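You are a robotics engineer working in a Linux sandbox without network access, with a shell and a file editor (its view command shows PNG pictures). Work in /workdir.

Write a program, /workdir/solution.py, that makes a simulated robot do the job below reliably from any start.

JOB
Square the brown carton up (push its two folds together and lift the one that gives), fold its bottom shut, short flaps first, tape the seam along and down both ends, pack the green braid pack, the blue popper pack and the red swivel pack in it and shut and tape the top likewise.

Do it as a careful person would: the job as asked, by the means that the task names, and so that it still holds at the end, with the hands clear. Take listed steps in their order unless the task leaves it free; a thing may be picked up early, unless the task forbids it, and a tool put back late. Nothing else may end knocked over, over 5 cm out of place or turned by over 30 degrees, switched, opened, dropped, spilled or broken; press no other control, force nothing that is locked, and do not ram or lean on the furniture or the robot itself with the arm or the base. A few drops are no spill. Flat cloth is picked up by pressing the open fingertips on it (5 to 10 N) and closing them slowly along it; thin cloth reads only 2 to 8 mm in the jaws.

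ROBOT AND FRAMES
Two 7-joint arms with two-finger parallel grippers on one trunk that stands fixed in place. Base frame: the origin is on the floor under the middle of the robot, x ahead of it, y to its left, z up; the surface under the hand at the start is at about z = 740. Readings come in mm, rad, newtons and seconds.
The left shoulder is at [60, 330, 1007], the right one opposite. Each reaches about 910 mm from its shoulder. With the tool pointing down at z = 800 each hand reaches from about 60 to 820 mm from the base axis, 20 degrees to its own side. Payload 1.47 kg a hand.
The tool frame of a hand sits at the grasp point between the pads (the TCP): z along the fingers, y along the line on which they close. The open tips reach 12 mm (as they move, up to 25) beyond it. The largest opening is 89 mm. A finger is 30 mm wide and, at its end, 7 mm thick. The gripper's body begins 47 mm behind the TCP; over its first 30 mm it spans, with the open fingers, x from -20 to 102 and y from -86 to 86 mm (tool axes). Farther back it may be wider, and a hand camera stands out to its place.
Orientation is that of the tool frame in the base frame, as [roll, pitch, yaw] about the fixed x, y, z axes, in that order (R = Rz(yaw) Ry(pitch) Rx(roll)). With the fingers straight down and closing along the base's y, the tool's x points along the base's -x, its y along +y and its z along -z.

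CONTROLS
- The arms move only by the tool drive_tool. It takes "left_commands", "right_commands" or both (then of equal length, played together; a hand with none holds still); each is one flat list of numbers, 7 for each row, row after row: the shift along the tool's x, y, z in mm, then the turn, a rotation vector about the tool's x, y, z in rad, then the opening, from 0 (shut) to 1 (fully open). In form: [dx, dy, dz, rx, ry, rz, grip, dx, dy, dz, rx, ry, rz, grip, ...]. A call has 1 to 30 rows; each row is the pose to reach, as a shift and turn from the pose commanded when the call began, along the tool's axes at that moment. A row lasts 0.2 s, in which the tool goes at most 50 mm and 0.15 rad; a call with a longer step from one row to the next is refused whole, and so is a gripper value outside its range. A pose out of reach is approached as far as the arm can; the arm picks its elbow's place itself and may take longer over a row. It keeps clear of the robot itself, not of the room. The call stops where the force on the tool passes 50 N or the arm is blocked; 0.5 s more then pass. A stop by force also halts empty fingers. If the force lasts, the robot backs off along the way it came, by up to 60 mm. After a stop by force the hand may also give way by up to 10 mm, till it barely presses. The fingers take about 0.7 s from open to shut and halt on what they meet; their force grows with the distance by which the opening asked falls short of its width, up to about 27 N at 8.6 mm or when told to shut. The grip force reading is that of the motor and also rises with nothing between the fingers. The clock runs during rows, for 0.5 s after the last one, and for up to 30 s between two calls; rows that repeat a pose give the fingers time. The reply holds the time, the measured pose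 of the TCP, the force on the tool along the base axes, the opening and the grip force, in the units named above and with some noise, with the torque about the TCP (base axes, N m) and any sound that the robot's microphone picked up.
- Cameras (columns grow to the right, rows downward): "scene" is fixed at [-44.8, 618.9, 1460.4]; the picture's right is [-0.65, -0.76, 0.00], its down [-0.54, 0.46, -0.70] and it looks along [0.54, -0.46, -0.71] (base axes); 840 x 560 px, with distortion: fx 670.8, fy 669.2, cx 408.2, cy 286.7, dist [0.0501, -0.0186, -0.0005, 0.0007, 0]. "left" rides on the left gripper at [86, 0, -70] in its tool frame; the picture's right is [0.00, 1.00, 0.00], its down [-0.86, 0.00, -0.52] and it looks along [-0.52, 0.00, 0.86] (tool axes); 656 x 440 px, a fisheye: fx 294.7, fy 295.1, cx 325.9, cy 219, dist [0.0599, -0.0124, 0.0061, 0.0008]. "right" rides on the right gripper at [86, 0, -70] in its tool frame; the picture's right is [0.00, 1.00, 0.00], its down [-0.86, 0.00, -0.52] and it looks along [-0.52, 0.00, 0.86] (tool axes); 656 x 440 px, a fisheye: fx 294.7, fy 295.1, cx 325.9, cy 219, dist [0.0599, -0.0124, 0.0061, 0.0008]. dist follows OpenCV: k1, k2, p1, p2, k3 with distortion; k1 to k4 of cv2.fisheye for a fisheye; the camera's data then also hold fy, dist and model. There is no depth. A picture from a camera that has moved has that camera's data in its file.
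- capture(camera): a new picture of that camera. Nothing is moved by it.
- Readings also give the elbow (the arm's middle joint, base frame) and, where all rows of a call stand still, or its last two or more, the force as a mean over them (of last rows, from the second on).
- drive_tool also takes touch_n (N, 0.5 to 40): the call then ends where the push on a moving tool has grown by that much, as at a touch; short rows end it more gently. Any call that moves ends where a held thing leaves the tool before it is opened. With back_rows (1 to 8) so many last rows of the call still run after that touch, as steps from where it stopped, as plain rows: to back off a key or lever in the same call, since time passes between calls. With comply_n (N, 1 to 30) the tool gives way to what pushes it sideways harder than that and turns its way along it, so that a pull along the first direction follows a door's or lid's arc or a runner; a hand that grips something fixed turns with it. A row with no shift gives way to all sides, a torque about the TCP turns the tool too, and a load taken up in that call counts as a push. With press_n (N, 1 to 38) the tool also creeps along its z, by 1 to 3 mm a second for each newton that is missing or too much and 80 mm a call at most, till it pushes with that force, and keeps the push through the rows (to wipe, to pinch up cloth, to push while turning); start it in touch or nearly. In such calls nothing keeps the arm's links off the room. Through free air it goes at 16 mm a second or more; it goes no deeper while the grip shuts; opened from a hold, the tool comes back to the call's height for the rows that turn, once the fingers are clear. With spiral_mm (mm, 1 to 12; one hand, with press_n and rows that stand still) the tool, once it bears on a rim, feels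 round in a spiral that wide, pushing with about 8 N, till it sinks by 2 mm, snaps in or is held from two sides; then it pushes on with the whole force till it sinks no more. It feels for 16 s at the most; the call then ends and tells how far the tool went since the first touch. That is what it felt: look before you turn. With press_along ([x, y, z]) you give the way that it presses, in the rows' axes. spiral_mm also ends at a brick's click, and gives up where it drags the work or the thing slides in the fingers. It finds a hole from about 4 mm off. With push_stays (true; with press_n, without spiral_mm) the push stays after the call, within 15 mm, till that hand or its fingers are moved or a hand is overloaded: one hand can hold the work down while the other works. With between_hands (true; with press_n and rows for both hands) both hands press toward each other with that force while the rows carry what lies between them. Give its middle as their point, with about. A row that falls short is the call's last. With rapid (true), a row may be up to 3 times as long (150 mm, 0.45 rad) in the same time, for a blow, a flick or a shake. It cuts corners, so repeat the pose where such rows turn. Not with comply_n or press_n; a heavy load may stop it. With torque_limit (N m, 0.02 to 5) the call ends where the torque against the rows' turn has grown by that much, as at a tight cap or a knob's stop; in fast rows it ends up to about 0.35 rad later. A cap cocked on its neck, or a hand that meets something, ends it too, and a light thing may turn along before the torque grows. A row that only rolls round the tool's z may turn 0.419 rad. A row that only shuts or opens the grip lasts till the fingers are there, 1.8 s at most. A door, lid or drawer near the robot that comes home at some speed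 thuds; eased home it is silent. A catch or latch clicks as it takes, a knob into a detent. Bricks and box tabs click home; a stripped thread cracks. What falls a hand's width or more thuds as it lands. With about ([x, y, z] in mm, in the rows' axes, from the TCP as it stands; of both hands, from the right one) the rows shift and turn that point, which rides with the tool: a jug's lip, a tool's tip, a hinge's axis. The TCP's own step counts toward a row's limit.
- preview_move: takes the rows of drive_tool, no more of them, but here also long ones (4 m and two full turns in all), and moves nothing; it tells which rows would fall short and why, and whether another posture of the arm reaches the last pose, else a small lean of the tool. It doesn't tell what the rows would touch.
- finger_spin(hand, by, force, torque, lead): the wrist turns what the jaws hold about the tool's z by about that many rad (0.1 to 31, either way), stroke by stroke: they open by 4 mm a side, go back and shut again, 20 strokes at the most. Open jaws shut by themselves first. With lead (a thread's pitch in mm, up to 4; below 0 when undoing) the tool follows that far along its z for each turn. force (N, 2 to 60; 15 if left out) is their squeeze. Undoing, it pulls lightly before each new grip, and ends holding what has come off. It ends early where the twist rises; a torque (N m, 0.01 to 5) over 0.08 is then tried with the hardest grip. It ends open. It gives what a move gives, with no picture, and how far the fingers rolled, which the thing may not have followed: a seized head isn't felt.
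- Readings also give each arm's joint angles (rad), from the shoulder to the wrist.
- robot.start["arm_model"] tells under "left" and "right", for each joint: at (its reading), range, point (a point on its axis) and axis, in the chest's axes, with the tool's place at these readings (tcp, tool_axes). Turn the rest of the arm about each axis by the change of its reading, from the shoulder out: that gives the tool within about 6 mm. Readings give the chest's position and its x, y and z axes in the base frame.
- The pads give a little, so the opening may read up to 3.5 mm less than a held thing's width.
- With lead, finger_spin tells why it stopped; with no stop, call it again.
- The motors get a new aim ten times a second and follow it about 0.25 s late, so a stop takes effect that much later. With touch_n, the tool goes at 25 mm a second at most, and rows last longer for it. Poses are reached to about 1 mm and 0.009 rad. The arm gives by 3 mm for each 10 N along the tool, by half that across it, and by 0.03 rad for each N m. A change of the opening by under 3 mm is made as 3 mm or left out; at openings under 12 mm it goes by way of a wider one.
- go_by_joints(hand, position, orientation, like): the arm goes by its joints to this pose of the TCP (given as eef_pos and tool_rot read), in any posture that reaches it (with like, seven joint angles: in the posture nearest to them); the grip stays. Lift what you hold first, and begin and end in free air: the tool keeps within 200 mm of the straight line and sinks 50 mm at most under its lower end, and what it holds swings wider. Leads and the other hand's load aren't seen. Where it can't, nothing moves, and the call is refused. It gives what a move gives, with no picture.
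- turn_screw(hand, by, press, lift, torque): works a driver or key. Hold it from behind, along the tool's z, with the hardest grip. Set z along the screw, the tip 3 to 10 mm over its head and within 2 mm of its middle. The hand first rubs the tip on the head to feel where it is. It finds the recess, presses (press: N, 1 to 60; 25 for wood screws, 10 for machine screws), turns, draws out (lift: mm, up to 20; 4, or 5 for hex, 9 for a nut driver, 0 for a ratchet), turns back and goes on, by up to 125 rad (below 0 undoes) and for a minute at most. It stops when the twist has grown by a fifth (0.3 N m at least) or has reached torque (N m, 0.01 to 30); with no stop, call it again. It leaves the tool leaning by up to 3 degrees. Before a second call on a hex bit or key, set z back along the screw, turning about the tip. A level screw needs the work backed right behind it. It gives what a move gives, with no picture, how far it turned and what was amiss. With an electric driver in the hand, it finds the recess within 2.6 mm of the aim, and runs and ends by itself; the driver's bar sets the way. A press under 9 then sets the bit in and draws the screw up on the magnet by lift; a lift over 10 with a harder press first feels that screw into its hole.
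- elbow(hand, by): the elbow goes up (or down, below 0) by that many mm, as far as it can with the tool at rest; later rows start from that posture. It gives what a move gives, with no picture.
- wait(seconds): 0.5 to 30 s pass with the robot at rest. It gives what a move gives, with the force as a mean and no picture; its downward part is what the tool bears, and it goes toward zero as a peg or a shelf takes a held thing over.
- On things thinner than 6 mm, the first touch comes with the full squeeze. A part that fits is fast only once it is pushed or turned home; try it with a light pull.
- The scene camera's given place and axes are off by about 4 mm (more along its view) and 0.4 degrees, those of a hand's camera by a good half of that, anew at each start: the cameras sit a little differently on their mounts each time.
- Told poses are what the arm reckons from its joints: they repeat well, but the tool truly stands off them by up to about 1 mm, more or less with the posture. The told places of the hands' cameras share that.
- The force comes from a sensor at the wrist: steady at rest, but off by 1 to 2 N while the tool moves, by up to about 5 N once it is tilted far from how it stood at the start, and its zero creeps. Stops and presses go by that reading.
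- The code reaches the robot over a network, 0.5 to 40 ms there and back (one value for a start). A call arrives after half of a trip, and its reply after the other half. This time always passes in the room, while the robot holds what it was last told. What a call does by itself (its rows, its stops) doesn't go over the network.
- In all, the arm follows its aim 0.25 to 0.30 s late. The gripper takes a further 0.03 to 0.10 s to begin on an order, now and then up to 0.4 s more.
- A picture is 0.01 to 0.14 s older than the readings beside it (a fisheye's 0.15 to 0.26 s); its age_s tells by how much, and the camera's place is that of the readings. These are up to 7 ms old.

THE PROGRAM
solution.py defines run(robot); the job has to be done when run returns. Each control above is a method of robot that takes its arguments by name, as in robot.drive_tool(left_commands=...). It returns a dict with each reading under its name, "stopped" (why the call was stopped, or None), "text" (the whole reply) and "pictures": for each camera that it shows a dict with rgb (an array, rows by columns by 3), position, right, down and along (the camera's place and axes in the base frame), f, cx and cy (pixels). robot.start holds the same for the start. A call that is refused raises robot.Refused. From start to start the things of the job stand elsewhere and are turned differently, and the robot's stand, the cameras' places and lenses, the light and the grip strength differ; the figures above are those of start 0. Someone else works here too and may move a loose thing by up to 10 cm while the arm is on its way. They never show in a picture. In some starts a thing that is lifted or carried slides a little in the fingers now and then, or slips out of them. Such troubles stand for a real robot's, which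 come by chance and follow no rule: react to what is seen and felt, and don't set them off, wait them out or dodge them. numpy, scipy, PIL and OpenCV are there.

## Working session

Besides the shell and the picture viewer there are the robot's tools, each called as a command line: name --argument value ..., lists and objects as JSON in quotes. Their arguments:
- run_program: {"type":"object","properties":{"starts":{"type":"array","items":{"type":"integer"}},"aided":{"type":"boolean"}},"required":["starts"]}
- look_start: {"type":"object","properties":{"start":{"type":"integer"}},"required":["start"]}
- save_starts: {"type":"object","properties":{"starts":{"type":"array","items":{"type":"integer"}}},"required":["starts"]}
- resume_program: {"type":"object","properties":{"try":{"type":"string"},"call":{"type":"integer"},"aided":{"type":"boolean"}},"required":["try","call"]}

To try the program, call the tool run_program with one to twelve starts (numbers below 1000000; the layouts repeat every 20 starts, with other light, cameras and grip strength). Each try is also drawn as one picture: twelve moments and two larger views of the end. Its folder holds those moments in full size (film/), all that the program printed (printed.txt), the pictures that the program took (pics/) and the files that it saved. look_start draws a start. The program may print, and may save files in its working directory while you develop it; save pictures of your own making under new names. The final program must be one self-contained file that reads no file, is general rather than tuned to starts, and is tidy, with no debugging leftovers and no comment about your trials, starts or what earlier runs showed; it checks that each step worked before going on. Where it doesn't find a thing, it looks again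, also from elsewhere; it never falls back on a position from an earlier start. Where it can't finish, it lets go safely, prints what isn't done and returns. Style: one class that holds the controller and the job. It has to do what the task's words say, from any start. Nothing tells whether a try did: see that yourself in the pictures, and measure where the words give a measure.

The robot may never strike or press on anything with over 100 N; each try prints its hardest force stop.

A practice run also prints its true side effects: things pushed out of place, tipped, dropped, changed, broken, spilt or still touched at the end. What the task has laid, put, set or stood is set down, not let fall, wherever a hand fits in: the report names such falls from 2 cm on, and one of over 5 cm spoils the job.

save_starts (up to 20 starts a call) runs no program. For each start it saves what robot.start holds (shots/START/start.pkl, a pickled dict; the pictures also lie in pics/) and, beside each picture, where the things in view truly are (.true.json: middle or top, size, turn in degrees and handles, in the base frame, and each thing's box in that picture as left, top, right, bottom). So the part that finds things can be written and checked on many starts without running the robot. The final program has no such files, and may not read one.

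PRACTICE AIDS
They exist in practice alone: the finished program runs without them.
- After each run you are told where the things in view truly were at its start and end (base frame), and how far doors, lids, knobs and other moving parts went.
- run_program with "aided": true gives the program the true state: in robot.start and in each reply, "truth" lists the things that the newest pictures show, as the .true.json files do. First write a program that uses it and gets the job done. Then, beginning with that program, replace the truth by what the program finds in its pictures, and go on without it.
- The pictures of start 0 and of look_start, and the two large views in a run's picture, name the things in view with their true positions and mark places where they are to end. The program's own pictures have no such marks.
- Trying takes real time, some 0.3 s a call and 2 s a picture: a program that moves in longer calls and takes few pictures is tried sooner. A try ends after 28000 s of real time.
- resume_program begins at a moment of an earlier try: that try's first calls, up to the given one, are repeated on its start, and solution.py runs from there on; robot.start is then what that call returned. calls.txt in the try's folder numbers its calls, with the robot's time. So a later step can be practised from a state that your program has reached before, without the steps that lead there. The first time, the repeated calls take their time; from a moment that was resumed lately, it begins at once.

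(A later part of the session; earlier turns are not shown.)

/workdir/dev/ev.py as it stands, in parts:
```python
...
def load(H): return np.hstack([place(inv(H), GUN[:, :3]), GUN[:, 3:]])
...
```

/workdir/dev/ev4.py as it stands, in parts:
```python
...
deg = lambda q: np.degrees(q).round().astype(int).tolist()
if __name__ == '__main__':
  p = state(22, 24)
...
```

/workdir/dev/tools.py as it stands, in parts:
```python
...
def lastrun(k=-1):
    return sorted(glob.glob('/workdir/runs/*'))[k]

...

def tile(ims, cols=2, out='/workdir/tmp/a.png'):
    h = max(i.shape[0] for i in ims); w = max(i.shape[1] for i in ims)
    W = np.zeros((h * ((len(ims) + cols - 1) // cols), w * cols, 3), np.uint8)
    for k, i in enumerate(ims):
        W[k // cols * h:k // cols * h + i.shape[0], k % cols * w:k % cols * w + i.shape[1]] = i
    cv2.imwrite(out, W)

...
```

run_program --starts '[0,1,2,3,4,5,6,7]' --aided true

```text
start 0: the program ran to its end; ended at 530 s after 373 calls; force stops 0; side effects: none; picture: runs/033_start0/film.png
truly, at the start (base frame, mm): brown carton middle [486.0, 350.0, 742.0], turned -105.0 degrees; green braid pack middle [538.0, -26.0, 769.0], turned -14.0 degrees; brown carton inside top [443.0, 361.0, 828.0], turned -105.0 degrees; blue popper pack middle [516.0, -113.0, 770.0], turned -14.0 degrees; red swivel pack middle [494.0, -200.0, 767.0], turned -14.0 degrees; brown carton left bottom flap middle [409.0, 407.0, 749.0], turned to 0.0 degrees (shut 90.0, open 0.0); brown carton front bottom flap middle [395.0, 374.0, 742.0], turned to 0.0 degrees (shut 90.0, open 0.0); order board middle [516.0, -113.0, 747.0], turned -14.0 degrees; brown carton left wall middle [495.0, 383.0, 749.0], turned to 2.0 degrees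 (shut 90.0, open 0.0); brown carton back top flap middle [532.0, 161.0, 752.0], turned to 0.0 degrees (shut 90.0, open 0.0); brown carton back wall middle [441.0, 186.0, 752.0], turned to 178.0 degrees (shut 90.0, open 0.0); brown carton back bottom flap middle [351.0, 211.0, 752.0], turned to 0.0 degrees (shut 90.0, open 0.0); brown carton right bottom flap middle [345.0, 176.0, 745.0], turned to -0.0 degrees (shut 90.0, open 0.0); brown carton left top flap middle [582.0, 360.0, 749.0], turned to 0.0 degrees (shut 90.0, open 0.0); brown carton front top flap middle [576.0, 325.0, 742.0], turned to 0.0 degrees (shut 90.0, open 0.0); carton leaflet middle [757.0, 180.0, 873.0], turned -89.0 degrees
truly, at the end (base frame, mm): brown carton middle [522.0, 218.0, 792.0], turned -90.0 degrees; green braid pack middle [537.0, -27.0, 769.0], turned -14.0 degrees; brown carton inside top [435.0, 218.0, 748.0], turned -90.0 degrees; blue popper pack middle [516.0, -113.0, 770.0], turned -14.0 degrees; red swivel pack middle [494.0, -200.0, 767.0], turned -14.0 degrees; order board middle [516.0, -113.0, 747.0], turned -14.0 degrees; brown carton right wall middle [435.0, 96.0, 792.0], turned to 89.6 degrees (shut 90.0, open 0.0); brown carton right top flap middle [436.0, 96.0, 882.0], turned to 0.0 degrees (shut 90.0, open 0.0); brown carton right bottom flap middle [435.0, 139.0, 746.0], turned to 89.9 degrees (shut 90.0, open 0.0); brown carton left top flap middle [435.0, 340.0, 882.0], turned to -0.0 degrees (shut 90.0, open 0.0); brown carton front top flap middle [522.0, 218.0, 886.0], turned to 0.6 degrees (shut 90.0, open 0.0); brown carton front bottom flap middle [479.0, 218.0, 742.0], turned to 90.2 degrees (shut 90.0, open 0.0); brown carton back top flap middle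 [349.0, 217.0, 886.0], turned to 0.9 degrees (shut 90.0, open 0.0); carton leaflet middle [757.0, 180.0, 873.0], turned -89.0 degrees; brown carton back bottom flap middle [392.0, 217.0, 742.0], turned to 90.2 degrees (shut 90.0, open 0.0); brown carton left wall middle [435.0, 340.0, 792.0], turned to 89.6 degrees (shut 90.0, open 0.0)
truly, parts that move: brown carton left bottom flap turns from 90 (shut) to 0 (open) degrees: 0 at the start, 0 to 121.8 on the way, 89.9 at the end; brown carton front bottom flap turns from 90 (shut) to 0 (open) degrees: 0 at the start, -1.9 to 90.3 on the way, 90.2 at the end; brown carton left wall turns from 90 (shut) to 0 (open) degrees: 2 at the start, 2 to 134.1 on the way, 89.6 at the end; brown carton back top flap turns from 90 (shut) to 0 (open) degrees: 0 at the start, 0 to 4.6 on the way, 0.9 at the end; brown carton back wall turns from 90 (shut) to 0 (open) degrees: 178 at the start, 45.9 to 178 on the way, 90.4 at the end; brown carton back bottom flap turns from 90 (shut) to 0 (open) degrees: 0 at the start, 0 to 90.3 on the way, 90.2 at the end; brown carton right bottom flap turns from 90 (shut) to 0 (open) degrees: -0 at the start, -0 to 123.4 on the way, 89.9 at the end; brown carton left top flap turns from 90 (shut) to 0 (open) degrees: 0 at the start, 0 to 0 on the way, -0 at the end
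FAILED packing the green pack a move was stopped: stopped in row 4 (right hand): the held thing left the tool; the commanded pose is now the measured one

start 1: the program ran to its end; ended at 209 s after 138 calls; force stops 1, the hardest at 58 N; side effects: parcel front bottom is still touched; picture: runs/033_start1/film.png
truly, at the start (base frame, mm): brown carton middle [496.0, 182.0, 742.0], turned -96.0 degrees; green braid pack middle [507.0, -228.0, 769.0], turned 54.0 degrees; brown carton inside top [452.0, 186.0, 828.0], turned -96.0 degrees; blue popper pack middle [580.0, -280.0, 770.0], turned 54.0 degrees; red swivel pack middle [653.0, -332.0, 767.0], turned 54.0 degrees; brown carton front bottom flap middle [403.0, 192.0, 742.0], turned to 0.0 degrees (shut 90.0, open 0.0); brown carton left bottom flap middle [411.0, 226.0, 749.0], turned to 0.0 degrees (shut 90.0, open 0.0); brown carton left wall middle [500.0, 217.0, 749.0], turned to 2.0 degrees (shut 90.0, open 0.0); brown carton back bottom flap middle [385.0, 23.0, 752.0], turned to 0.0 degrees (shut 90.0, open 0.0); brown carton back wall middle [478.0, 13.0, 752.0], turned to 178.0 degrees (shut 90.0, open 0.0); brown carton left top flap middle [589.0, 207.0, 749.0], turned to 0.0 degrees (shut 90.0, open 0.0); brown carton front top flap middle [590.0, 172.0, 742.0], turned to 0.0 degrees (shut 90.0, open 0.0); brown carton right bottom flap middle [385.0, -13.0, 745.0], turned to -0.0 degrees (shut 90.0, open 0.0); brown carton back top flap middle [572.0, 3.0, 752.0], turned to 0.0 degrees (shut 90.0, open 0.0); order board middle [580.0, -280.0, 747.0], turned 54.0 degrees; carton leaflet middle [792.0, 112.0, 873.0], turned -82.0 degrees
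truly, at the end (base frame, mm): brown carton middle [424.0, 114.0, 876.0], turned -85.0 degrees; green braid pack middle [507.0, -228.0, 769.0], turned 54.0 degrees; brown carton inside top [510.0, 122.0, 921.0], turned -85.0 degrees; blue popper pack middle [580.0, -280.0, 770.0], turned 54.0 degrees; red swivel pack middle [653.0, -332.0, 767.0], turned 54.0 degrees; brown carton front bottom flap middle [425.0, 114.0, 970.0], turned to 1.4 degrees (shut 90.0, open 0.0); brown carton left bottom flap middle [502.0, 197.0, 926.0], turned to 85.9 degrees (shut 90.0, open 0.0); brown carton back bottom flap middle [563.0, 120.0, 953.0], turned to 52.1 degrees (shut 90.0, open 0.0); brown carton right bottom flap middle [519.0, 40.0, 924.0], turned to 88.8 degrees (shut 90.0, open 0.0); brown carton left wall middle [500.0, 240.0, 876.0], turned to 87.9 degrees (shut 90.0, open 0.0); brown carton back wall middle [597.0, 123.0, 876.0], turned to 92.1 degrees (shut 90.0, open 0.0); brown carton right wall middle [522.0, -3.0, 876.0], turned to 87.9 degrees (shut 90.0, open 0.0); brown carton front top flap middle [419.0, 113.0, 783.0], turned to -6.1 degrees (shut 90.0, open 0.0); brown carton left top flap middle [500.0, 240.0, 786.0], turned to 0.4 degrees (shut 90.0, open 0.0); brown carton back top flap middle [594.0, 123.0, 783.0], turned to 4.8 degrees (shut 90.0, open 0.0); carton leaflet middle [792.0, 112.0, 873.0], turned -82.0 degrees
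truly, parts that move: brown carton front bottom flap turns from 90 (shut) to 0 (open) degrees: 0 at the start, -2.2 to 1.7 on the way, 1.4 at the end; brown carton left bottom flap turns from 90 (shut) to 0 (open) degrees: 0 at the start, 0 to 122.6 on the way, 85.9 at the end; brown carton left wall turns from 90 (shut) to 0 (open) degrees: 2 at the start, 2 to 134 on the way, 87.9 at the end; brown carton back bottom flap turns from 90 (shut) to 0 (open) degrees: 0 at the start, 0 to 89.9 on the way, 52.1 at the end; brown carton back wall turns from 90 (shut) to 0 (open) degrees: 178 at the start, 46 to 178 on the way, 92.1 at the end; brown carton left top flap turns from 90 (shut) to 0 (open) degrees: 0 at the start, 0 to 0.4 on the way, 0.4 at the end; brown carton front top flap turns from 90 (shut) to 0 (open) degrees: 0 at the start, -6.1 to 3.5 on the way, -6.1 at the end; brown carton right bottom flap turns from 90 (shut) to 0 (open) degrees: -0 at the start, -0 to 121.2 on the way, 88.8 at the end
FAILED folding the bottom a move was stopped: stopped in row 24 (right hand): the force on the tool passed its limit at 58 N (the readings are from after the stop); the commanded pose is now the measured one

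start 2: the program crashed; ended at 18 s after 18 calls; force stops 0; side effects: none; picture: runs/033_start2/film.png
truly, at the start (base frame, mm): green braid pack middle [544.0, -275.0, 769.0], turned -130.0 degrees; brown carton inside top [438.0, 242.0, 828.0], turned -89.0 degrees; blue popper pack middle [476.0, -217.0, 770.0], turned -130.0 degrees; red swivel pack middle [407.0, -158.0, 767.0], turned -130.0 degrees; brown carton left wall middle [482.0, 278.0, 749.0], turned to 2.0 degrees (shut 90.0, open 0.0); brown carton left bottom flap middle [392.0, 276.0, 749.0], turned to 0.0 degrees (shut 90.0, open 0.0); brown carton front bottom flap middle [389.0, 241.0, 742.0], turned to 0.0 degrees (shut 90.0, open 0.0); brown carton left top flap middle [572.0, 280.0, 749.0], turned to 0.0 degrees (shut 90.0, open 0.0); brown carton front top flap middle [577.0, 245.0, 742.0], turned to 0.0 degrees (shut 90.0, open 0.0); brown carton back wall middle [487.0, 73.0, 752.0], turned to 178.0 degrees (shut 90.0, open 0.0); order board middle [476.0, -217.0, 747.0], turned -130.0 degrees; brown carton back bottom flap middle [393.0, 71.0, 752.0], turned to 0.0 degrees (shut 90.0, open 0.0); brown carton back top flap middle [581.0, 76.0, 752.0], turned to 0.0 degrees (shut 90.0, open 0.0); brown carton right wall middle [488.0, 38.0, 745.0], turned to 2.0 degrees (shut 90.0, open 0.0); carton leaflet middle [743.0, 181.0, 873.0], turned -84.0 degrees; brown carton right bottom flap middle [398.0, 36.0, 745.0], turned to -0.0 degrees (shut 90.0, open 0.0)
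truly, at the end (base frame, mm): green braid pack middle [544.0, -275.0, 769.0], turned -130.0 degrees; brown carton inside top [438.0, 242.0, 828.0], turned -89.0 degrees; blue popper pack middle [476.0, -217.0, 770.0], turned -130.0 degrees; red swivel pack middle [407.0, -158.0, 767.0], turned -130.0 degrees; brown carton left wall middle [482.0, 278.0, 749.0], turned to 2.0 degrees (shut 90.0, open 0.0)
truly, parts that move: brown carton left wall turns from 90 (shut) to 0 (open) degrees: 2 at the start, 2 to 2 on the way, 2 at the end; brown carton left bottom flap turns from 90 (shut) to 0 (open) degrees: 0 at the start, 0 to 0 on the way, 0 at the end; brown carton front bottom flap turns from 90 (shut) to 0 (open) degrees: 0 at the start, 0 to 0 on the way, 0 at the end; brown carton left top flap turns from 90 (shut) to 0 (open) degrees: 0 at the start, 0 to 0 on the way, 0 at the end; brown carton front top flap turns from 90 (shut) to 0 (open) degrees: 0 at the start, 0 to 0 on the way, 0 at the end; brown carton back wall turns from 90 (shut) to 0 (open) degrees: 178 at the start, 178 to 178 on the way, 178 at the end; brown carton back bottom flap turns from 90 (shut) to 0 (open) degrees: 0 at the start, 0 to 0 on the way, 0 at the end; brown carton back top flap turns from 90 (shut) to 0 (open) degrees: 0 at the start, 0 to 0 on the way, 0 at the end
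Traceback (most recent call last):
  File "solution.py", line 995, in run
    (Aided if AIDED else Dev)(robot).work()
    ~~~~~~~~~~~~~~~~~~~~~~~~~~~~~~~~~~~~~^^
  File "solution.py", line 917, in work
    try: step(); break
         ~~~~^^
  File "solution.py", line 415, in survey
    self.find_things()
    ~~~~~~~~~~~~~~~~^^
  File "solution.py", line 937, in find_things
    self.flat = self.true_pose('brown carton', 90, TABLE)
                ~~~~~~~~~~~~~~^^^^^^^^^^^^^^^^^^^^^^^^^^^
  File "solution.py", line 932, in true_pose
    t = self.truth[name]
        ~~~~~~~~~~^^^^^^
KeyError: 'brown carton'

start 3: the program ran to its end; ended at 240 s after 172 calls; force stops 1, the hardest at 58 N; side effects: parcel front bottom is still touched; picture: runs/033_start3/film.png
truly, at the start (base frame, mm): brown carton middle [447.0, 178.0, 742.0], turned -91.0 degrees; green braid pack middle [384.0, -213.0, 769.0], turned 87.0 degrees; brown carton inside top [403.0, 179.0, 828.0], turned -91.0 degrees; blue popper pack middle [473.0, -218.0, 770.0], turned 87.0 degrees; red swivel pack middle [563.0, -223.0, 767.0], turned 87.0 degrees; brown carton left wall middle [448.0, 213.0, 749.0], turned to 2.0 degrees (shut 90.0, open 0.0); brown carton left bottom flap middle [358.0, 215.0, 749.0], turned to 0.0 degrees (shut 90.0, open 0.0); brown carton front bottom flap middle [354.0, 180.0, 742.0], turned to 0.0 degrees (shut 90.0, open 0.0); brown carton left top flap middle [538.0, 210.0, 749.0], turned to 0.0 degrees (shut 90.0, open 0.0); brown carton front top flap middle [541.0, 175.0, 742.0], turned to 0.0 degrees (shut 90.0, open 0.0); brown carton back bottom flap middle [349.0, 10.0, 752.0], turned to 0.0 degrees (shut 90.0, open 0.0); order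 board middle [473.0, -218.0, 747.0], turned 87.0 degrees; brown carton back wall middle [443.0, 8.0, 752.0], turned to 178.0 degrees (shut 90.0, open 0.0); carton leaflet middle [688.0, 110.0, 873.0], turned -88.0 degrees; red tape gun middle [442.0, 426.0, 769.0], turned 8.0 degrees; brown carton back top flap middle [537.0, 5.0, 752.0], turned to 0.0 degrees (shut 90.0, open 0.0)
truly, at the end (base frame, mm): brown carton middle [389.0, 114.0, 874.0], turned -87.0 degrees; green braid pack middle [384.0, -213.0, 769.0], turned 87.0 degrees; brown carton inside top [475.0, 119.0, 920.0], turned -87.0 degrees; blue popper pack middle [473.0, -218.0, 770.0], turned 87.0 degrees; red swivel pack middle [563.0, -223.0, 767.0], turned 87.0 degrees; brown carton front bottom flap middle [395.0, 115.0, 967.0], turned to 8.9 degrees (shut 90.0, open 0.0); brown carton left bottom flap middle [471.0, 195.0, 925.0], turned to 86.4 degrees (shut 90.0, open 0.0); brown carton back bottom flap middle [528.0, 118.0, 954.0], turned to 51.1 degrees (shut 90.0, open 0.0); brown carton right bottom flap middle [480.0, 38.0, 923.0], turned to 88.3 degrees (shut 90.0, open 0.0); brown carton left wall middle [470.0, 238.0, 875.0], turned to 88.7 degrees (shut 90.0, open 0.0); brown carton back wall middle [563.0, 119.0, 876.0], turned to 91.3 degrees (shut 90.0, open 0.0); brown carton right wall middle [482.0, -5.0, 875.0], turned to 88.7 degrees (shut 90.0, open 0.0); brown carton left top flap middle [471.0, 238.0, 785.0], turned to 1.0 degrees (shut 90.0, open 0.0); brown carton back top flap middle [563.0, 119.0, 783.0], turned to 2.0 degrees (shut 90.0, open 0.0); carton leaflet middle [689.0, 110.0, 873.0], turned -88.0 degrees; red tape gun middle [442.0, 426.0, 769.0], turned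 8.0 degrees
truly, parts that move: brown carton left wall turns from 90 (shut) to 0 (open) degrees: 2 at the start, 2 to 133.7 on the way, 88.7 at the end; brown carton left bottom flap turns from 90 (shut) to 0 (open) degrees: 0 at the start, 0 to 124.2 on the way, 86.4 at the end; brown carton front bottom flap turns from 90 (shut) to 0 (open) degrees: 0 at the start, -1.1 to 8.9 on the way, 8.9 at the end; brown carton left top flap turns from 90 (shut) to 0 (open) degrees: 0 at the start, 0 to 1 on the way, 1 at the end; brown carton front top flap turns from 90 (shut) to 0 (open) degrees: 0 at the start, -15.7 to 2.1 on the way, -15.7 at the end; brown carton back bottom flap turns from 90 (shut) to 0 (open) degrees: 0 at the start, 0 to 89.6 on the way, 51.1 at the end; brown carton back wall turns from 90 (shut) to 0 (open) degrees: 178 at the start, 46.3 to 178 on the way, 91.3 at the end; brown carton back top flap turns from 90 (shut) to 0 (open) degrees: 0 at the start, -0.3 to 2 on the way, 2 at the end
FAILED folding the bottom a move was stopped: stopped in row 24 (right hand): the force on the tool passed its limit at 58 N (the readings are from after the stop); the commanded pose is now the measured one

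start 4: the program crashed; ended at 13 s after 8 calls; force stops 0; side effects: none; picture: runs/033_start4/film.png
truly, at the start (base frame, mm): green braid pack middle [557.0, -231.0, 769.0], turned -52.0 degrees; brown carton inside top [455.0, 149.0, 828.0], turned -84.0 degrees; blue popper pack middle [486.0, -286.0, 770.0], turned -52.0 degrees; red swivel pack middle [416.0, -342.0, 767.0], turned -52.0 degrees; brown carton left wall middle [496.0, 189.0, 749.0], turned to 2.0 degrees (shut 90.0, open 0.0); order board middle [486.0, -287.0, 747.0], turned -52.0 degrees; brown carton left bottom flap middle [406.0, 179.0, 749.0], turned to 0.0 degrees (shut 90.0, open 0.0); brown carton front bottom flap middle [406.0, 144.0, 742.0], turned to 0.0 degrees (shut 90.0, open 0.0); brown carton left top flap middle [585.0, 198.0, 749.0], turned to 0.0 degrees (shut 90.0, open 0.0); brown carton front top flap middle [593.0, 164.0, 742.0], turned to 0.0 degrees (shut 90.0, open 0.0); brown carton back wall middle [518.0, -15.0, 752.0], turned to 178.0 degrees (shut 90.0, open 0.0); brown carton back bottom flap middle [424.0, -25.0, 752.0], turned to 0.0 degrees (shut 90.0, open 0.0); brown carton back top flap middle [611.0, -5.0, 752.0], turned to 0.0 degrees (shut 90.0, open 0.0); carton leaflet middle [760.0, 130.0, 873.0], turned -89.0 degrees; brown carton right bottom flap middle [432.0, -60.0, 745.0], turned to -0.0 degrees (shut 90.0, open 0.0); brown carton right wall middle [521.0, -50.0, 745.0], turned to 2.0 degrees (shut 90.0, open 0.0)
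truly, at the end (base frame, mm): green braid pack middle [557.0, -231.0, 769.0], turned -52.0 degrees; brown carton inside top [455.0, 149.0, 828.0], turned -84.0 degrees; blue popper pack middle [486.0, -286.0, 770.0], turned -52.0 degrees; red swivel pack middle [416.0, -342.0, 767.0], turned -52.0 degrees
truly, parts that move: brown carton left wall turns from 90 (shut) to 0 (open) degrees: 2 at the start, 2 to 2 on the way, 2 at the end; brown carton left bottom flap turns from 90 (shut) to 0 (open) degrees: 0 at the start, 0 to 0 on the way, 0 at the end; brown carton front bottom flap turns from 90 (shut) to 0 (open) degrees: 0 at the start, 0 to 0 on the way, 0 at the end; brown carton left top flap turns from 90 (shut) to 0 (open) degrees: 0 at the start, 0 to 0 on the way, 0 at the end; brown carton front top flap turns from 90 (shut) to 0 (open) degrees: 0 at the start, 0 to 0 on the way, 0 at the end; brown carton back wall turns from 90 (shut) to 0 (open) degrees: 178 at the start, 178 to 178 on the way, 178 at the end; brown carton back bottom flap turns from 90 (shut) to 0 (open) degrees: 0 at the start, 0 to 0 on the way, 0 at the end; brown carton back top flap turns from 90 (shut) to 0 (open) degrees: 0 at the start, 0 to 0 on the way, 0 at the end
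Traceback (most recent call last):
  File "solution.py", line 995, in run
    (Aided if AIDED else Dev)(robot).work()
    ~~~~~~~~~~~~~~~~~~~~~~~~~~~~~~~~~~~~~^^
  File "solution.py", line 917, in work
    try: step(); break
         ~~~~^^
  File "solution.py", line 415, in survey
    self.find_things()
    ~~~~~~~~~~~~~~~~^^
  File "solution.py", line 937, in find_things
    self.flat = self.true_pose('brown carton', 90, TABLE)
                ~~~~~~~~~~~~~~^^^^^^^^^^^^^^^^^^^^^^^^^^^
  File "solution.py", line 932, in true_pose
    t = self.truth[name]
        ~~~~~~~~~~^^^^^^
KeyError: 'brown carton'

start 5: the program ran to its end; ended at 569 s after 429 calls; force stops 0; side effects: none; picture: runs/033_start5/film.png
truly, at the start (base frame, mm): brown carton middle [492.0, 158.0, 742.0], turned -91.0 degrees; green braid pack middle [623.0, -430.0, 769.0], turned -157.0 degrees; brown carton inside top [447.0, 159.0, 828.0], turned -91.0 degrees; blue popper pack middle [588.0, -348.0, 770.0], turned -157.0 degrees; red swivel pack middle [553.0, -265.0, 767.0], turned -157.0 degrees; brown carton left bottom flap middle [403.0, 195.0, 749.0], turned to 0.0 degrees (shut 90.0, open 0.0); brown carton left wall middle [493.0, 193.0, 749.0], turned to 2.0 degrees (shut 90.0, open 0.0); brown carton front bottom flap middle [398.0, 160.0, 742.0], turned to 0.0 degrees (shut 90.0, open 0.0); brown carton left top flap middle [582.0, 191.0, 749.0], turned to 0.0 degrees (shut 90.0, open 0.0); brown carton front top flap middle [586.0, 156.0, 742.0], turned to 0.0 degrees (shut 90.0, open 0.0); order board middle [588.0, -348.0, 747.0], turned -157.0 degrees; brown carton back bottom flap middle [394.0, -10.0, 752.0], turned to 0.0 degrees (shut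 90.0, open 0.0); brown carton back wall middle [488.0, -12.0, 752.0], turned to 178.0 degrees (shut 90.0, open 0.0); brown carton right bottom flap middle [397.0, -45.0, 745.0], turned to -0.0 degrees (shut 90.0, open 0.0); brown carton right wall middle [487.0, -47.0, 745.0], turned to 2.0 degrees (shut 90.0, open 0.0); brown carton back top flap middle [582.0, -14.0, 752.0], turned to 0.0 degrees (shut 90.0, open 0.0)
truly, at the end (base frame, mm): brown carton middle [539.0, 93.0, 792.0], turned -90.0 degrees; green braid pack middle [620.0, -400.0, 769.0], turned -159.0 degrees; brown carton inside top [452.0, 93.0, 748.0], turned -90.0 degrees; blue popper pack middle [588.0, -348.0, 770.0], turned -157.0 degrees; red swivel pack middle [553.0, -265.0, 767.0], turned -157.0 degrees; brown carton left top flap middle [452.0, 215.0, 882.0], turned to -0.0 degrees (shut 90.0, open 0.0); brown carton back top flap middle [366.0, 93.0, 886.0], turned to 1.2 degrees (shut 90.0, open 0.0); order board middle [588.0, -348.0, 747.0], turned -157.0 degrees; brown carton left wall middle [452.0, 215.0, 792.0], turned to 89.9 degrees (shut 90.0, open 0.0); brown carton front top flap middle [539.0, 93.0, 886.0], turned to -0.0 degrees (shut 90.0, open 0.0); brown carton back wall middle [365.0, 93.0, 792.0], turned to 90.1 degrees (shut 90.0, open 0.0); brown carton left bottom flap middle [452.0, 172.0, 746.0], turned to 89.9 degrees (shut 90.0, open 0.0); brown carton right top flap middle [452.0, -29.0, 882.0], turned to -0.0 degrees (shut 90.0, open 0.0); red tape gun middle [518.0, 402.0, 769.0], turned 4.0 degrees; brown carton back bottom flap middle [408.0, 93.0, 742.0], turned to 90.2 degrees (shut 90.0, open 0.0); brown carton front bottom flap middle [496.0, 93.0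, 742.0], turned to 90.2 degrees (shut 90.0, open 0.0)
truly, parts that move: brown carton left bottom flap turns from 90 (shut) to 0 (open) degrees: 0 at the start, 0 to 124.1 on the way, 89.9 at the end; brown carton left wall turns from 90 (shut) to 0 (open) degrees: 2 at the start, 2 to 133.8 on the way, 89.9 at the end; brown carton front bottom flap turns from 90 (shut) to 0 (open) degrees: 0 at the start, -1.6 to 90.3 on the way, 90.2 at the end; brown carton left top flap turns from 90 (shut) to 0 (open) degrees: 0 at the start, 0 to 0 on the way, -0 at the end; brown carton front top flap turns from 90 (shut) to 0 (open) degrees: 0 at the start, -0.1 to 2.1 on the way, -0 at the end; brown carton back bottom flap turns from 90 (shut) to 0 (open) degrees: 0 at the start, 0 to 90.3 on the way, 90.2 at the end; brown carton back wall turns from 90 (shut) to 0 (open) degrees: 178 at the start, 46.2 to 178 on the way, 90.1 at the end; brown carton right bottom flap turns from 90 (shut) to 0 (open) degrees: -0 at the start, -0 to 123.5 on the way, 89.9 at the end
FAILED packing the green pack the fingers did not get round the thing
FAILED packing the green pack the fingers did not get round the thing
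FAILED packing the green pack the fingers did not get round the thing

start 6: the program crashed; ended at 14 s after 13 calls; force stops 0; side effects: none; picture: runs/033_start6/film.png
truly, at the start (base frame, mm): brown carton middle [444.0, 245.0, 742.0], turned -86.0 degrees; green braid pack middle [473.0, -303.0, 769.0], turned -174.0 degrees; brown carton inside top [399.0, 243.0, 828.0], turned -86.0 degrees; blue popper pack middle [464.0, -214.0, 770.0], turned -174.0 degrees; red swivel pack middle [455.0, -124.0, 767.0], turned -174.0 degrees; order board middle [464.0, -214.0, 747.0], turned -174.0 degrees; brown carton right bottom flap middle [367.0, 35.0, 745.0], turned to -0.0 degrees (shut 90.0, open 0.0); brown carton back wall middle [454.0, 76.0, 752.0], turned to 178.0 degrees (shut 90.0, open 0.0); brown carton back bottom flap middle [361.0, 70.0, 752.0], turned to 0.0 degrees (shut 90.0, open 0.0); brown carton left bottom flap middle [352.0, 275.0, 749.0], turned to 0.0 degrees (shut 90.0, open 0.0); brown carton left wall middle [442.0, 280.0, 749.0], turned to 2.0 degrees (shut 90.0, open 0.0); brown carton back top flap middle [548.0, 81.0, 752.0], turned to 0.0 degrees (shut 90.0, open 0.0); brown carton front bottom flap middle [350.0, 240.0, 742.0], turned to 0.0 degrees (shut 90.0, open 0.0); brown carton left top flap middle [531.0, 286.0, 749.0], turned to 0.0 degrees (shut 90.0, open 0.0); brown carton front top flap middle [537.0, 251.0, 742.0], turned to 0.0 degrees (shut 90.0, open 0.0); carton leaflet middle [730.0, 167.0, 873.0], turned -93.0 degrees
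truly, at the end (base frame, mm): brown carton middle [444.0, 245.0, 742.0], turned -86.0 degrees; green braid pack middle [473.0, -303.0, 769.0], turned -174.0 degrees; brown carton inside top [399.0, 243.0, 828.0], turned -86.0 degrees; blue popper pack middle [464.0, -214.0, 770.0], turned -174.0 degrees; red swivel pack middle [455.0, -124.0, 767.0], turned -174.0 degrees; brown carton left wall middle [442.0, 280.0, 749.0], turned to 2.0 degrees (shut 90.0, open 0.0)
truly, parts that move: brown carton right bottom flap turns from 90 (shut) to 0 (open) degrees: -0 at the start, -0 to -0 on the way, -0 at the end; brown carton back wall turns from 90 (shut) to 0 (open) degrees: 178 at the start, 178 to 178 on the way, 178 at the end; brown carton back bottom flap turns from 90 (shut) to 0 (open) degrees: 0 at the start, 0 to 0 on the way, 0 at the end; brown carton left bottom flap turns from 90 (shut) to 0 (open) degrees: 0 at the start, 0 to 0 on the way, 0 at the end; brown carton left wall turns from 90 (shut) to 0 (open) degrees: 2 at the start, 2 to 2 on the way, 2 at the end; brown carton back top flap turns from 90 (shut) to 0 (open) degrees: 0 at the start, 0 to 0 on the way, 0 at the end; brown carton front bottom flap turns from 90 (shut) to 0 (open) degrees: 0 at the start, 0 to 0 on the way, 0 at the end; brown carton left top flap turns from 90 (shut) to 0 (open) degrees: 0 at the start, 0 to 0 on the way, 0 at the end
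Traceback (most recent call last):
  File "solution.py", line 995, in run
    (Aided if AIDED else Dev)(robot).work()
    ~~~~~~~~~~~~~~~~~~~~~~~~~~~~~~~~~~~~~^^
  File "solution.py", line 917, in work
    try: step(); break
         ~~~~^^
  File "solution.py", line 415, in survey
    self.find_things()
    ~~~~~~~~~~~~~~~~^^
  File "solution.py", line 938, in find_things
    self.gun = self.true_pose('red tape gun')
               ~~~~~~~~~~~~~~^^^^^^^^^^^^^^^^
  File "solution.py", line 932, in true_pose
    t = self.truth[name]
        ~~~~~~~~~~^^^^^^
KeyError: 'red tape gun'

start 7: the program crashed; ended at 17 s after 18 calls; force stops 0; side effects: none; picture: runs/033_start7/film.png
truly, at the start (base frame, mm): green braid pack middle [631.0, -211.0, 769.0], turned -106.0 degrees; brown carton inside top [387.0, 239.0, 828.0], turned -91.0 degrees; blue popper pack middle [545.0, -187.0, 770.0], turned -106.0 degrees; red swivel pack middle [458.0, -162.0, 767.0], turned -106.0 degrees; brown carton left wall middle [432.0, 274.0, 749.0], turned to 2.0 degrees (shut 90.0, open 0.0); brown carton left bottom flap middle [342.0, 275.0, 749.0], turned to 0.0 degrees (shut 90.0, open 0.0); brown carton left top flap middle [522.0, 273.0, 749.0], turned to 0.0 degrees (shut 90.0, open 0.0); brown carton front bottom flap middle [337.0, 240.0, 742.0], turned to 0.0 degrees (shut 90.0, open 0.0); brown carton back wall middle [429.0, 69.0, 752.0], turned to 178.0 degrees (shut 90.0, open 0.0); brown carton front top flap middle [525.0, 238.0, 742.0], turned to 0.0 degrees (shut 90.0, open 0.0); brown carton back bottom flap middle [335.0, 70.0, 752.0], turned to 0.0 degrees (shut 90.0, open 0.0); brown carton back top flap middle [523.0, 68.0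, 752.0], turned to 0.0 degrees (shut 90.0, open 0.0); red tape gun middle [465.0, 526.0, 769.0], turned 17.0 degrees; order board middle [545.0, -187.0, 747.0], turned -106.0 degrees; carton leaflet middle [762.0, 218.0, 873.0], turned -93.0 degrees
truly, at the end (base frame, mm): green braid pack middle [631.0, -211.0, 769.0], turned -106.0 degrees; brown carton inside top [387.0, 239.0, 828.0], turned -91.0 degrees; blue popper pack middle [545.0, -187.0, 770.0], turned -106.0 degrees; red swivel pack middle [458.0, -162.0, 767.0], turned -106.0 degrees; brown carton left wall middle [432.0, 274.0, 749.0], turned to 2.0 degrees (shut 90.0, open 0.0)
truly, parts that move: brown carton left wall turns from 90 (shut) to 0 (open) degrees: 2 at the start, 2 to 2 on the way, 2 at the end; brown carton left bottom flap turns from 90 (shut) to 0 (open) degrees: 0 at the start, 0 to 0 on the way, 0 at the end; brown carton left top flap turns from 90 (shut) to 0 (open) degrees: 0 at the start, 0 to 0 on the way, 0 at the end; brown carton front bottom flap turns from 90 (shut) to 0 (open) degrees: 0 at the start, 0 to 0 on the way, 0 at the end; brown carton back wall turns from 90 (shut) to 0 (open) degrees: 178 at the start, 178 to 178 on the way, 178 at the end; brown carton front top flap turns from 90 (shut) to 0 (open) degrees: 0 at the start, 0 to 0 on the way, 0 at the end; brown carton back bottom flap turns from 90 (shut) to 0 (open) degrees: 0 at the start, 0 to 0 on the way, 0 at the end; brown carton back top flap turns from 90 (shut) to 0 (open) degrees: 0 at the start, 0 to 0 on the way, 0 at the end
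Traceback (most recent call last):
  File "solution.py", line 995, in run
    (Aided if AIDED else Dev)(robot).work()
    ~~~~~~~~~~~~~~~~~~~~~~~~~~~~~~~~~~~~~^^
  File "solution.py", line 917, in work
    try: step(); break
         ~~~~^^
  File "solution.py", line 415, in survey
    self.find_things()
    ~~~~~~~~~~~~~~~~^^
  File "solution.py", line 937, in find_things
    self.flat = self.true_pose('brown carton', 90, TABLE)
                ~~~~~~~~~~~~~~^^^^^^^^^^^^^^^^^^^^^^^^^^^
  File "solution.py", line 932, in true_pose
    t = self.truth[name]
        ~~~~~~~~~~^^^^^^
KeyError: 'brown carton'
```

```bash
cd /workdir/runs; for r in $(ls | tail -8); do echo "#### $r"; grep -E "FAILED|MOVED|flat|COST [2-9]|COST [0-9][0-9]|NOT IN|REFUSED|done" $r/log.txt | cut -c1-150; tail -n 3 $r/printed.txt | cut -c1-200; done
```

```text
#### 033_start0
   flat [464. 268. 740.] -15.0 gun [497. 600.] 16.0 gap 100.0
   COST 3.2 right [-19, -35, 67, 142, 74, 24, 91]
   MOVED box [-7.  2.] 1
   COST 2.4 right [-30, -38, 56, 134, 74, 52, 68]
   MOVED box [-3. -3.] 1
   REFUSED go_by_joints it found no way there; nothing moved
   REFUSED go_by_joints it found no way there; nothing moved
   COST 19.6 left [-83, -41, 43, 148, 81, 41, -77]
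   COST 2.7 right [6, -42, 56, 153, 36, 19, 146]
   COST 2.8 right [-29, -41, 62, 142, 86, 47, 62]
FAILED packing the green pack a move was stopped: stopped in row 4 (right hand): the held thing left the tool; the commanded pose is now the measured 
FAILED packing the green pack a move was stopped: stopped in row 4 (right hand): the held thing left the tool; the commanded pose is now the measured one
#### 033_start1
   flat [487.  98. 740.] -6.0 gun [559. 459.] -6.0 gap 68.0
   MOVED box [-8.  2.] 2
FAILED folding the bottom a move was stopped: stopped in row 24 (right hand): the force on the tool passed its limit at 58 N (the readings are from af
FAILED folding the bottom a move was stopped: stopped in row 24 (right hand): the force on the tool passed its limit at 58 N (the readings are from after the stop); the commanded pose is now the measu
#### 033_start2
    t = self.truth[name]
        ~~~~~~~~~~^^^^^^
KeyError: 'brown carton'
#### 033_start3
   flat [446.  94. 740.] -1.0 gun [442. 426.] 8.0 gap 19.0
   MOVED flat [ 2. 14.] 0
   MOVED box [-7.  1.] 2
FAILED folding the bottom a move was stopped: stopped in row 24 (right hand): the force on the tool passed its limit at 58 N (the readings are from af
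FAILED folding the bottom a move was stopped: stopped in row 24 (right hand): the force on the tool passed its limit at 58 N (the readings are from after the stop); the commanded pose is now the measu
#### 033_start4
    t = self.truth[name]
        ~~~~~~~~~~^^^^^^
KeyError: 'brown carton'
#### 033_start5
   flat [491.  74. 740.] -1.0 gun [518. 403.] 4.0 gap 98.0
   MOVED box [-7.  2.] 2
   COST 2.9 left [99, -56, -39, 123, -55, 60, -137]
   COST 3.1 right [-34, -52, 43, 149, -111, -50, -98]
   MOVED box [ 5. 11.] 0
   COST 2.9 right [-32, -50, 44, 146, -112, -47, -95]
   MOVED green [-3. 30.] -2
FAILED packing the green pack the fingers did not get round the thing
FAILED packing the green pack the fingers did not get round the thing
FAILED packing the green pack the fingers did not get round the thing
FAILED packing the green pack the fingers did not get round the thing
FAILED packing the green pack the fingers did not get round the thing
FAILED packing the green pack the fingers did not get round the thing
#### 033_start6
    t = self.truth[name]
        ~~~~~~~~~~^^^^^^
KeyError: 'red tape gun'
#### 033_start7
    t = self.truth[name]
        ~~~~~~~~~~^^^^^^
KeyError: 'brown carton'
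```

```bash
cd /workdir/runs; grep -v preview 033_start1/log.txt | tail -22 | cut -c1-220; echo; grep -v preview 033_start3/log.txt | tail -9 | cut -c1-220; echo; grep -B6 -A10 "COST 19" 033_start0/log.txt | cut -c1-250;  tail -8 033_start0/log.txt | cut -c1-220
```

```text
   swung left 4 [109, -34, -93, 92, 0, 78, 12]
   box [447. 109.] -1.0 
115 169s dr fold/fold_long_fl:639 R[416, 110, 972] f[0.1, 0.1, 0.0] o89  
116 171s dr fold/fold_long_fl:640 R[415, 110, 938] f[0.6, 0.0, 3.8] o89 <w90 92,93,0,2 [361, 111, 876] -1/90> 
117 172s dr fold/fold_long_fl:641 L[564, 206, 1026] f[0.2, -0.3, 0.5] o0 <w90 93,93,0,2 [361, 111, 876] -1/90> 
118 178s dr fold/fold_long_fl:642 L[484, 208, 952] f[0.0, 0.0, 6.0] o0 <w89 93,93,89,2 [355, 112, 876] 0/90> 
119 182s wa fold/fold_long_fl:643 L[484, 208, 951] f[0.1, 0.1, 5.4] o0 R[415, 111, 938] f[0.4, 0.5, 3.5] o89  
120 185s dr fold/fold_long_fl:644 L[484, 208, 951] f[0.2, -0.1, 5.2] o0 R[415, 110, 1072] f[0.1, -0.2, -0.5] o89 <w89 90,90,89,2 [355, 110, 876] 0/90> 
121 189s dr fold/fold_long_fl:645 L[518, 252, 1083] f[0.2, -0.3, 0.0] o0 <w89 88,87,51,2 [353, 110, 876] 1/90> 
122 190s dr fold_long_fl/set_grip:211 R[415, 110, 1073] f[-0.1, -0.3, -0.2] o0  
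124 192s dr travel/travel:255 L[523, 184, 1086] f[0.2, -0.4, 0.1] o0  
126 194s dr travel/travel:255 R[319, 47, 1096] f[0.3, -0.1, 0.1] o0  
   box [439. 112.] 1.0 
   MOVED box [-8.  2.] 2
130 195s dr travel/travel:255 L[510, 187, 1086] f[0.2, -0.3, 0.2] o0  
132 196s dr travel/travel:255 R[312, 45, 1097] f[0.1, -0.4, -0.1] o0  
   box [439. 112.] 1.0 
135 199s dr fold/fold_long_fl:653 L[512, 136, 1016] f[0.3, 0.0, 0.3] o0  
136 202s dr fold/fold_long_fl:654 L[474, 136, 951] f[-0.3, -0.2, 4.8] o0 <w89 90,90,90,2 [353, 110, 876] 1/90> 
137 203s dr fold/fold_long_fl:655 R[324, 96, 1027] f[0.2, -0.3, 0.2] o0  
138 208s dr fold/fold_long_fl:656 R[408, 99, 993] f[-1.4, -1.5, 5.2] o0 <w88 89,86,52,1 [424, 114, 876] 5/90> stopped in row 24 (right hand): the force on the tool passed its limit at 58 N (the readings are from after th
FAILED folding the bottom a move was stopped: stopped in row 24 (right hand): the force on the tool passed its limit at 58 N (the readings are from after the stop); the commanded pose is now the measured one

164 226s dr travel/travel:255 L[489, 186, 1086] f[0.4, 0.4, 1.1] o0  
166 228s dr travel/travel:255 R[287, 47, 1097] f[0.2, -0.1, -0.8] o0  
   box [408. 112.] 2.0 
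   MOVED box [-7.  1.] 2
169 230s dr fold/fold_long_fl:653 L[482, 139, 1016] f[0.3, 0.3, 1.0] o0  
170 233s dr fold/fold_long_fl:654 L[444, 138, 951] f[-0.2, 0.3, 5.6] o0 <w88 90,90,90,1 [322, 110, 876] 2/90> 
171 234s dr fold/fold_long_fl:655 L[444, 138, 951] f[-0.1, 0.1, 5.4] o0 R[294, 94, 1027] f[0.3, 0.2, -0.7] o0  
172 240s dr fold/fold_long_fl:656 L[445, 139, 950] f[-1.0, 0.3, 7.7] o0 R[377, 99, 991] f[0.0, -0.5, 2.8] o0 <w89 88,86,51,9 [389, 114, 874] 3/89> stopped in row 24 (right hand): the force on the tool passed its limit at
FAILED folding the bottom a move was stopped: stopped in row 24 (right hand): the force on the tool passed its limit at 58 N (the readings are from after the stop); the commanded pose is now the measured one

   box [431. 215.] -29.0 
   MOVED box [-3. -3.] 1
   REFUSED go_by_joints it found no way there; nothing moved
   REFUSED go_by_joints it found no way there; nothing moved
275 415s dr travel/travel:255 L[445, 568, 1031] f[-0.8, -0.2, -4.6] o22  
   swung left 6 [-83, -41, 43, 148, 81, 41, -77]
   COST 19.6 left [-83, -41, 43, 148, 81, 41, -77]
   gun err [-1.5  0.9 -0.1] [array([-95. , -17. ,   0.1])]
277 418s dr tape/return_gun:698 L[447, 567, 785] f[-0.8, 0.1, -4.5] o22  
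278 420s dr return_gun/push:221 L[447, 567, 771] f[-1.2, 0.2, -2.4] o22  stopped in row 8 (left hand): touch
279 421s dr return_gun/push:228 L[447, 567, 770] f[-1.3, 1.1, -0.2] o22  
280 424s dr return_gun/set_grip:211 L[447, 567, 769] f[-0.6, 0.3, -0.3] o54  
281 425s dr tape/return_gun:703 L[418, 559, 796] f[-0.9, 0.2, -0.2] o54  
282 426s dr tape/return_gun:704 L[437, 564, 928] f[-0.8, 0.3, -0.3] o54  
285 430s dr travel/travel:255 L[443, 425, 1090] f[0.0, -0.1, 0.3] o54  
287 431s dr travel/travel:255 R[340, 25, 1090] f[-0.9, -0.5, -0.6] o64  
   box [431. 215.] -29.0 
364 523s dr travel/travel:255 R[556, -31, 920] f[0.1, 0.2, 0.1] o76  
   swung right 4 [36, 23, -6, 94, 3, 63, 43]
366 524s dr pack/grasp:302 R[557, -31, 826] f[0.0, 0.5, 1.0] o76  
368 525s dr pack/grasp:309 R[557, -32, 821] f[-0.1, 0.0, 0.2] o76  
369 527s dr pack/grasp:310 R[557, -31, 790] f[0.2, 0.3, 0.1] o76  
370 529s dr grasp/set_grip:211 R[557, -31, 790] f[-0.1, -0.2, 0.2] o51  
371 530s dr _run_module_/pack:811 R[557, -31, 811] f[0.0, 0.0, -0.2] o46  stopped in row 4 (right hand): the held thing left the tool; the commanded pose is now the measured one
FAILED packing the green pack a move was stopped: stopped in row 4 (right hand): the held thing left the tool; the commanded pose is now the measured one
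```

```bash
cd /workdir/dev; cat > vw.py <<'E'
import sys, glob, pickle, cv2, numpy as np
def rundir(r):
    r = str(r)
    if r == '-': return sorted(glob.glob('/workdir/runs/*'))[-1]
    a, _, s = r.partition('s')
    return glob.glob(f'/workdir/runs/{int(a):03d}_start{s or "*"}')[0]
def loadp(f):
    d = pickle.load(open(f, 'rb')); d['pic']['rgb'] = cv2.imdecode(d['pic']['rgb'], 1); r = f.split('/')[-2]; d['name'] = r[1:3] + 's' + r.split('start')[1] + ' ' + f.split('/')[-1][1:-4]; d['file'] = f
    return d
def get(r, k): return loadp(glob.glob(rundir(r) + f'/p{int(k):03d}_*.pkl')[0])
def tile(ims, cols=2, out='/workdir/tmp/a.png', width=1400):
    w = min(max(i.shape[1] for i in ims), width // cols)
    ims = [cv2.resize(i, (w, i.shape[0] * w // i.shape[1]), interpolation=cv2.INTER_AREA) for i in ims]
    h = max(i.shape[0] for i in ims)
    W = np.zeros((h * ((len(ims) + cols - 1) // cols), w * cols, 3), np.uint8)
    for k, i in enumerate(ims): W[k // cols * h:k // cols * h + i.shape[0], k % cols * w:k % cols * w + w] = i
    cv2.imwrite(out, W)
def label(im, s):
    cv2.putText(im, s, (4, 22), 0, .8, (0, 255, 255), 2); return im
if __name__ == '__main__':
    cols = int(sys.argv[1]); ims = []; r = '-'
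    for a in sys.argv[2:]:
        if ':' in a: r, a = a.split(':')
        d = get(r, a); ims.append(label(d['pic']['rgb'][..., ::-1].copy(), d['name']))
    tile(ims, cols)
E
python3 vw.py 3 33s0:1 2 33s1:1 33s2:1 2 33s3:2 33s4:1 33s6:1 33s7:1
```

```text
(no output)
```

View /workdir/tmp/a.png

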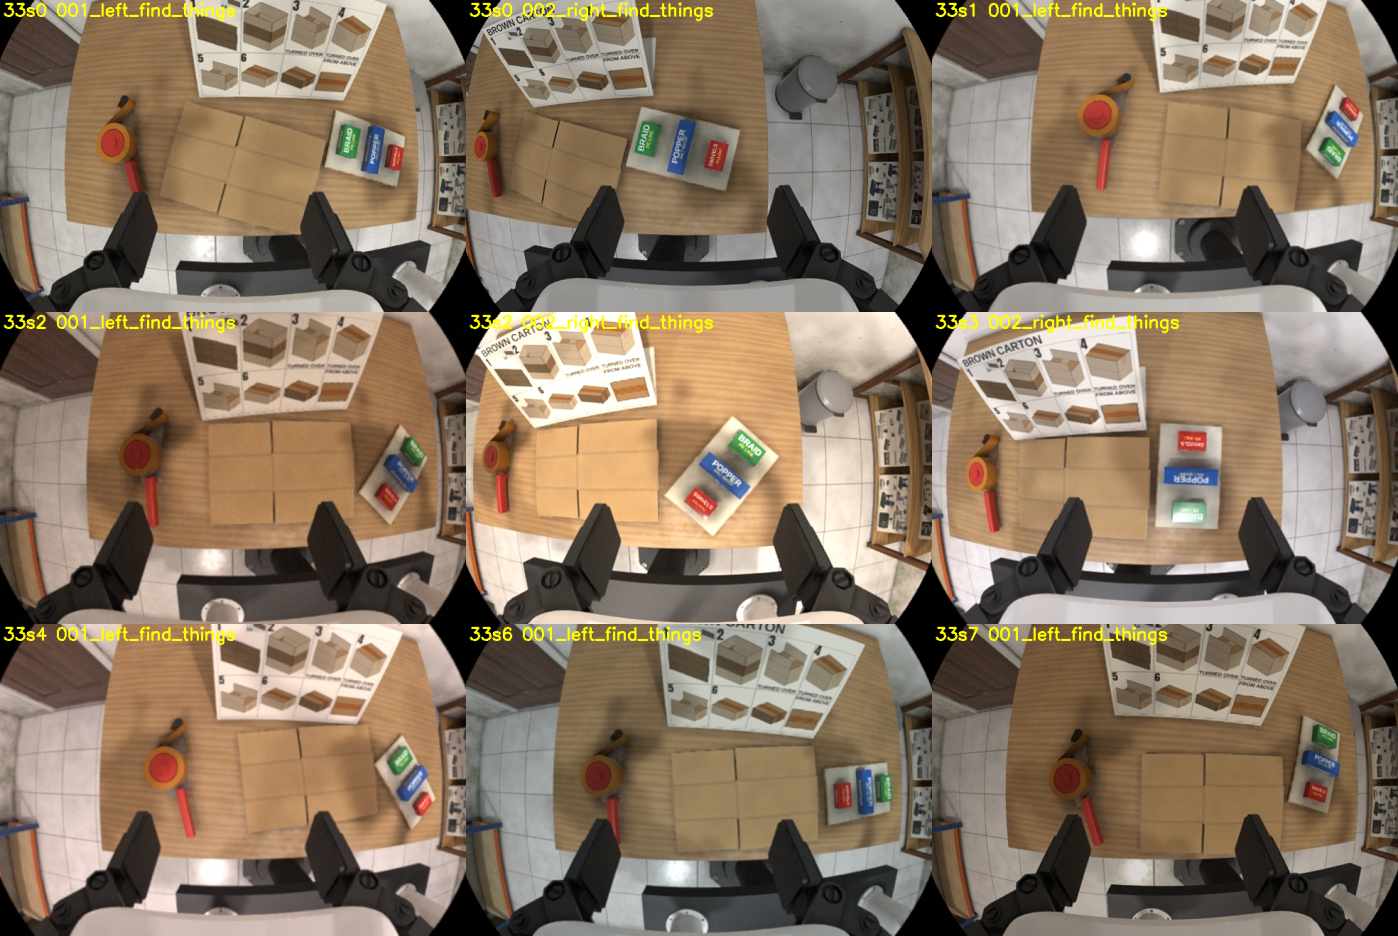

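```bash
cd /workdir/dev; python3 - <<'E'
import vw
for r,k in (('32',7),('32',8),('33s1',3),('33s1',4),('32',35)):
    d=vw.get(r,k); print(d['name'], d['pic'].keys() if k==7 else '', d['pic'].get('age_s'))
    for t in d['truth']:
        if 'carton' in t['name'] and k in (7,8,3) or k==35: print('  ',t['name'][6:],t['centre'],t.get('size'),t.get('yaw'),t.get('tilt'),t.get('now'))
E
ls ../runs/033_start0/*.pkl | sed 's/.*\/p//; s/.pkl//; s/find_//; s/left/L/; s/right/R/' | tr '\n' ' '
```

```text
32s17 007_left_find_box dict_keys(['position', 'right', 'down', 'along', 'f', 'cx', 'cy', 'fy', 'dist', 'model', 'age_s', 'rgb']) 0.223
   carton [534.0, 110.0, 792.0] [240.0, 101.0, 4.0] -92.0 90 None
001_L_things 002_R_things 003_L_flat 004_R_flat 005_L_box 006_R_box 007_L_box 008_R_box 009_L_box 010_R_box 011_L_box 012_R_box 013_L_box 014_R_box 015_L_box 016_R_box 017_L_box 018_R_box 019_L_box 020_R_box 021_L_box 022_R_box 023_L_box 024_R_box 025_L_gun 026_L_gun 027_L_check_gun 028_L_check_gun 029_R_box 030_R_box 031_R_box 032_L_check_gun 033_R_box 034_L_check_gun 035_L_gun 036_L_box 037_R_box 038_L_box 039_R_box 040_L_box 041_R_box 042_L_box 043_R_box 044_L_box 045_R_box 046_R_pack 047_R_pack Traceback (most recent call last):
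  File "<stdin>", line 5, in <module>
KeyError: 'centre'
```

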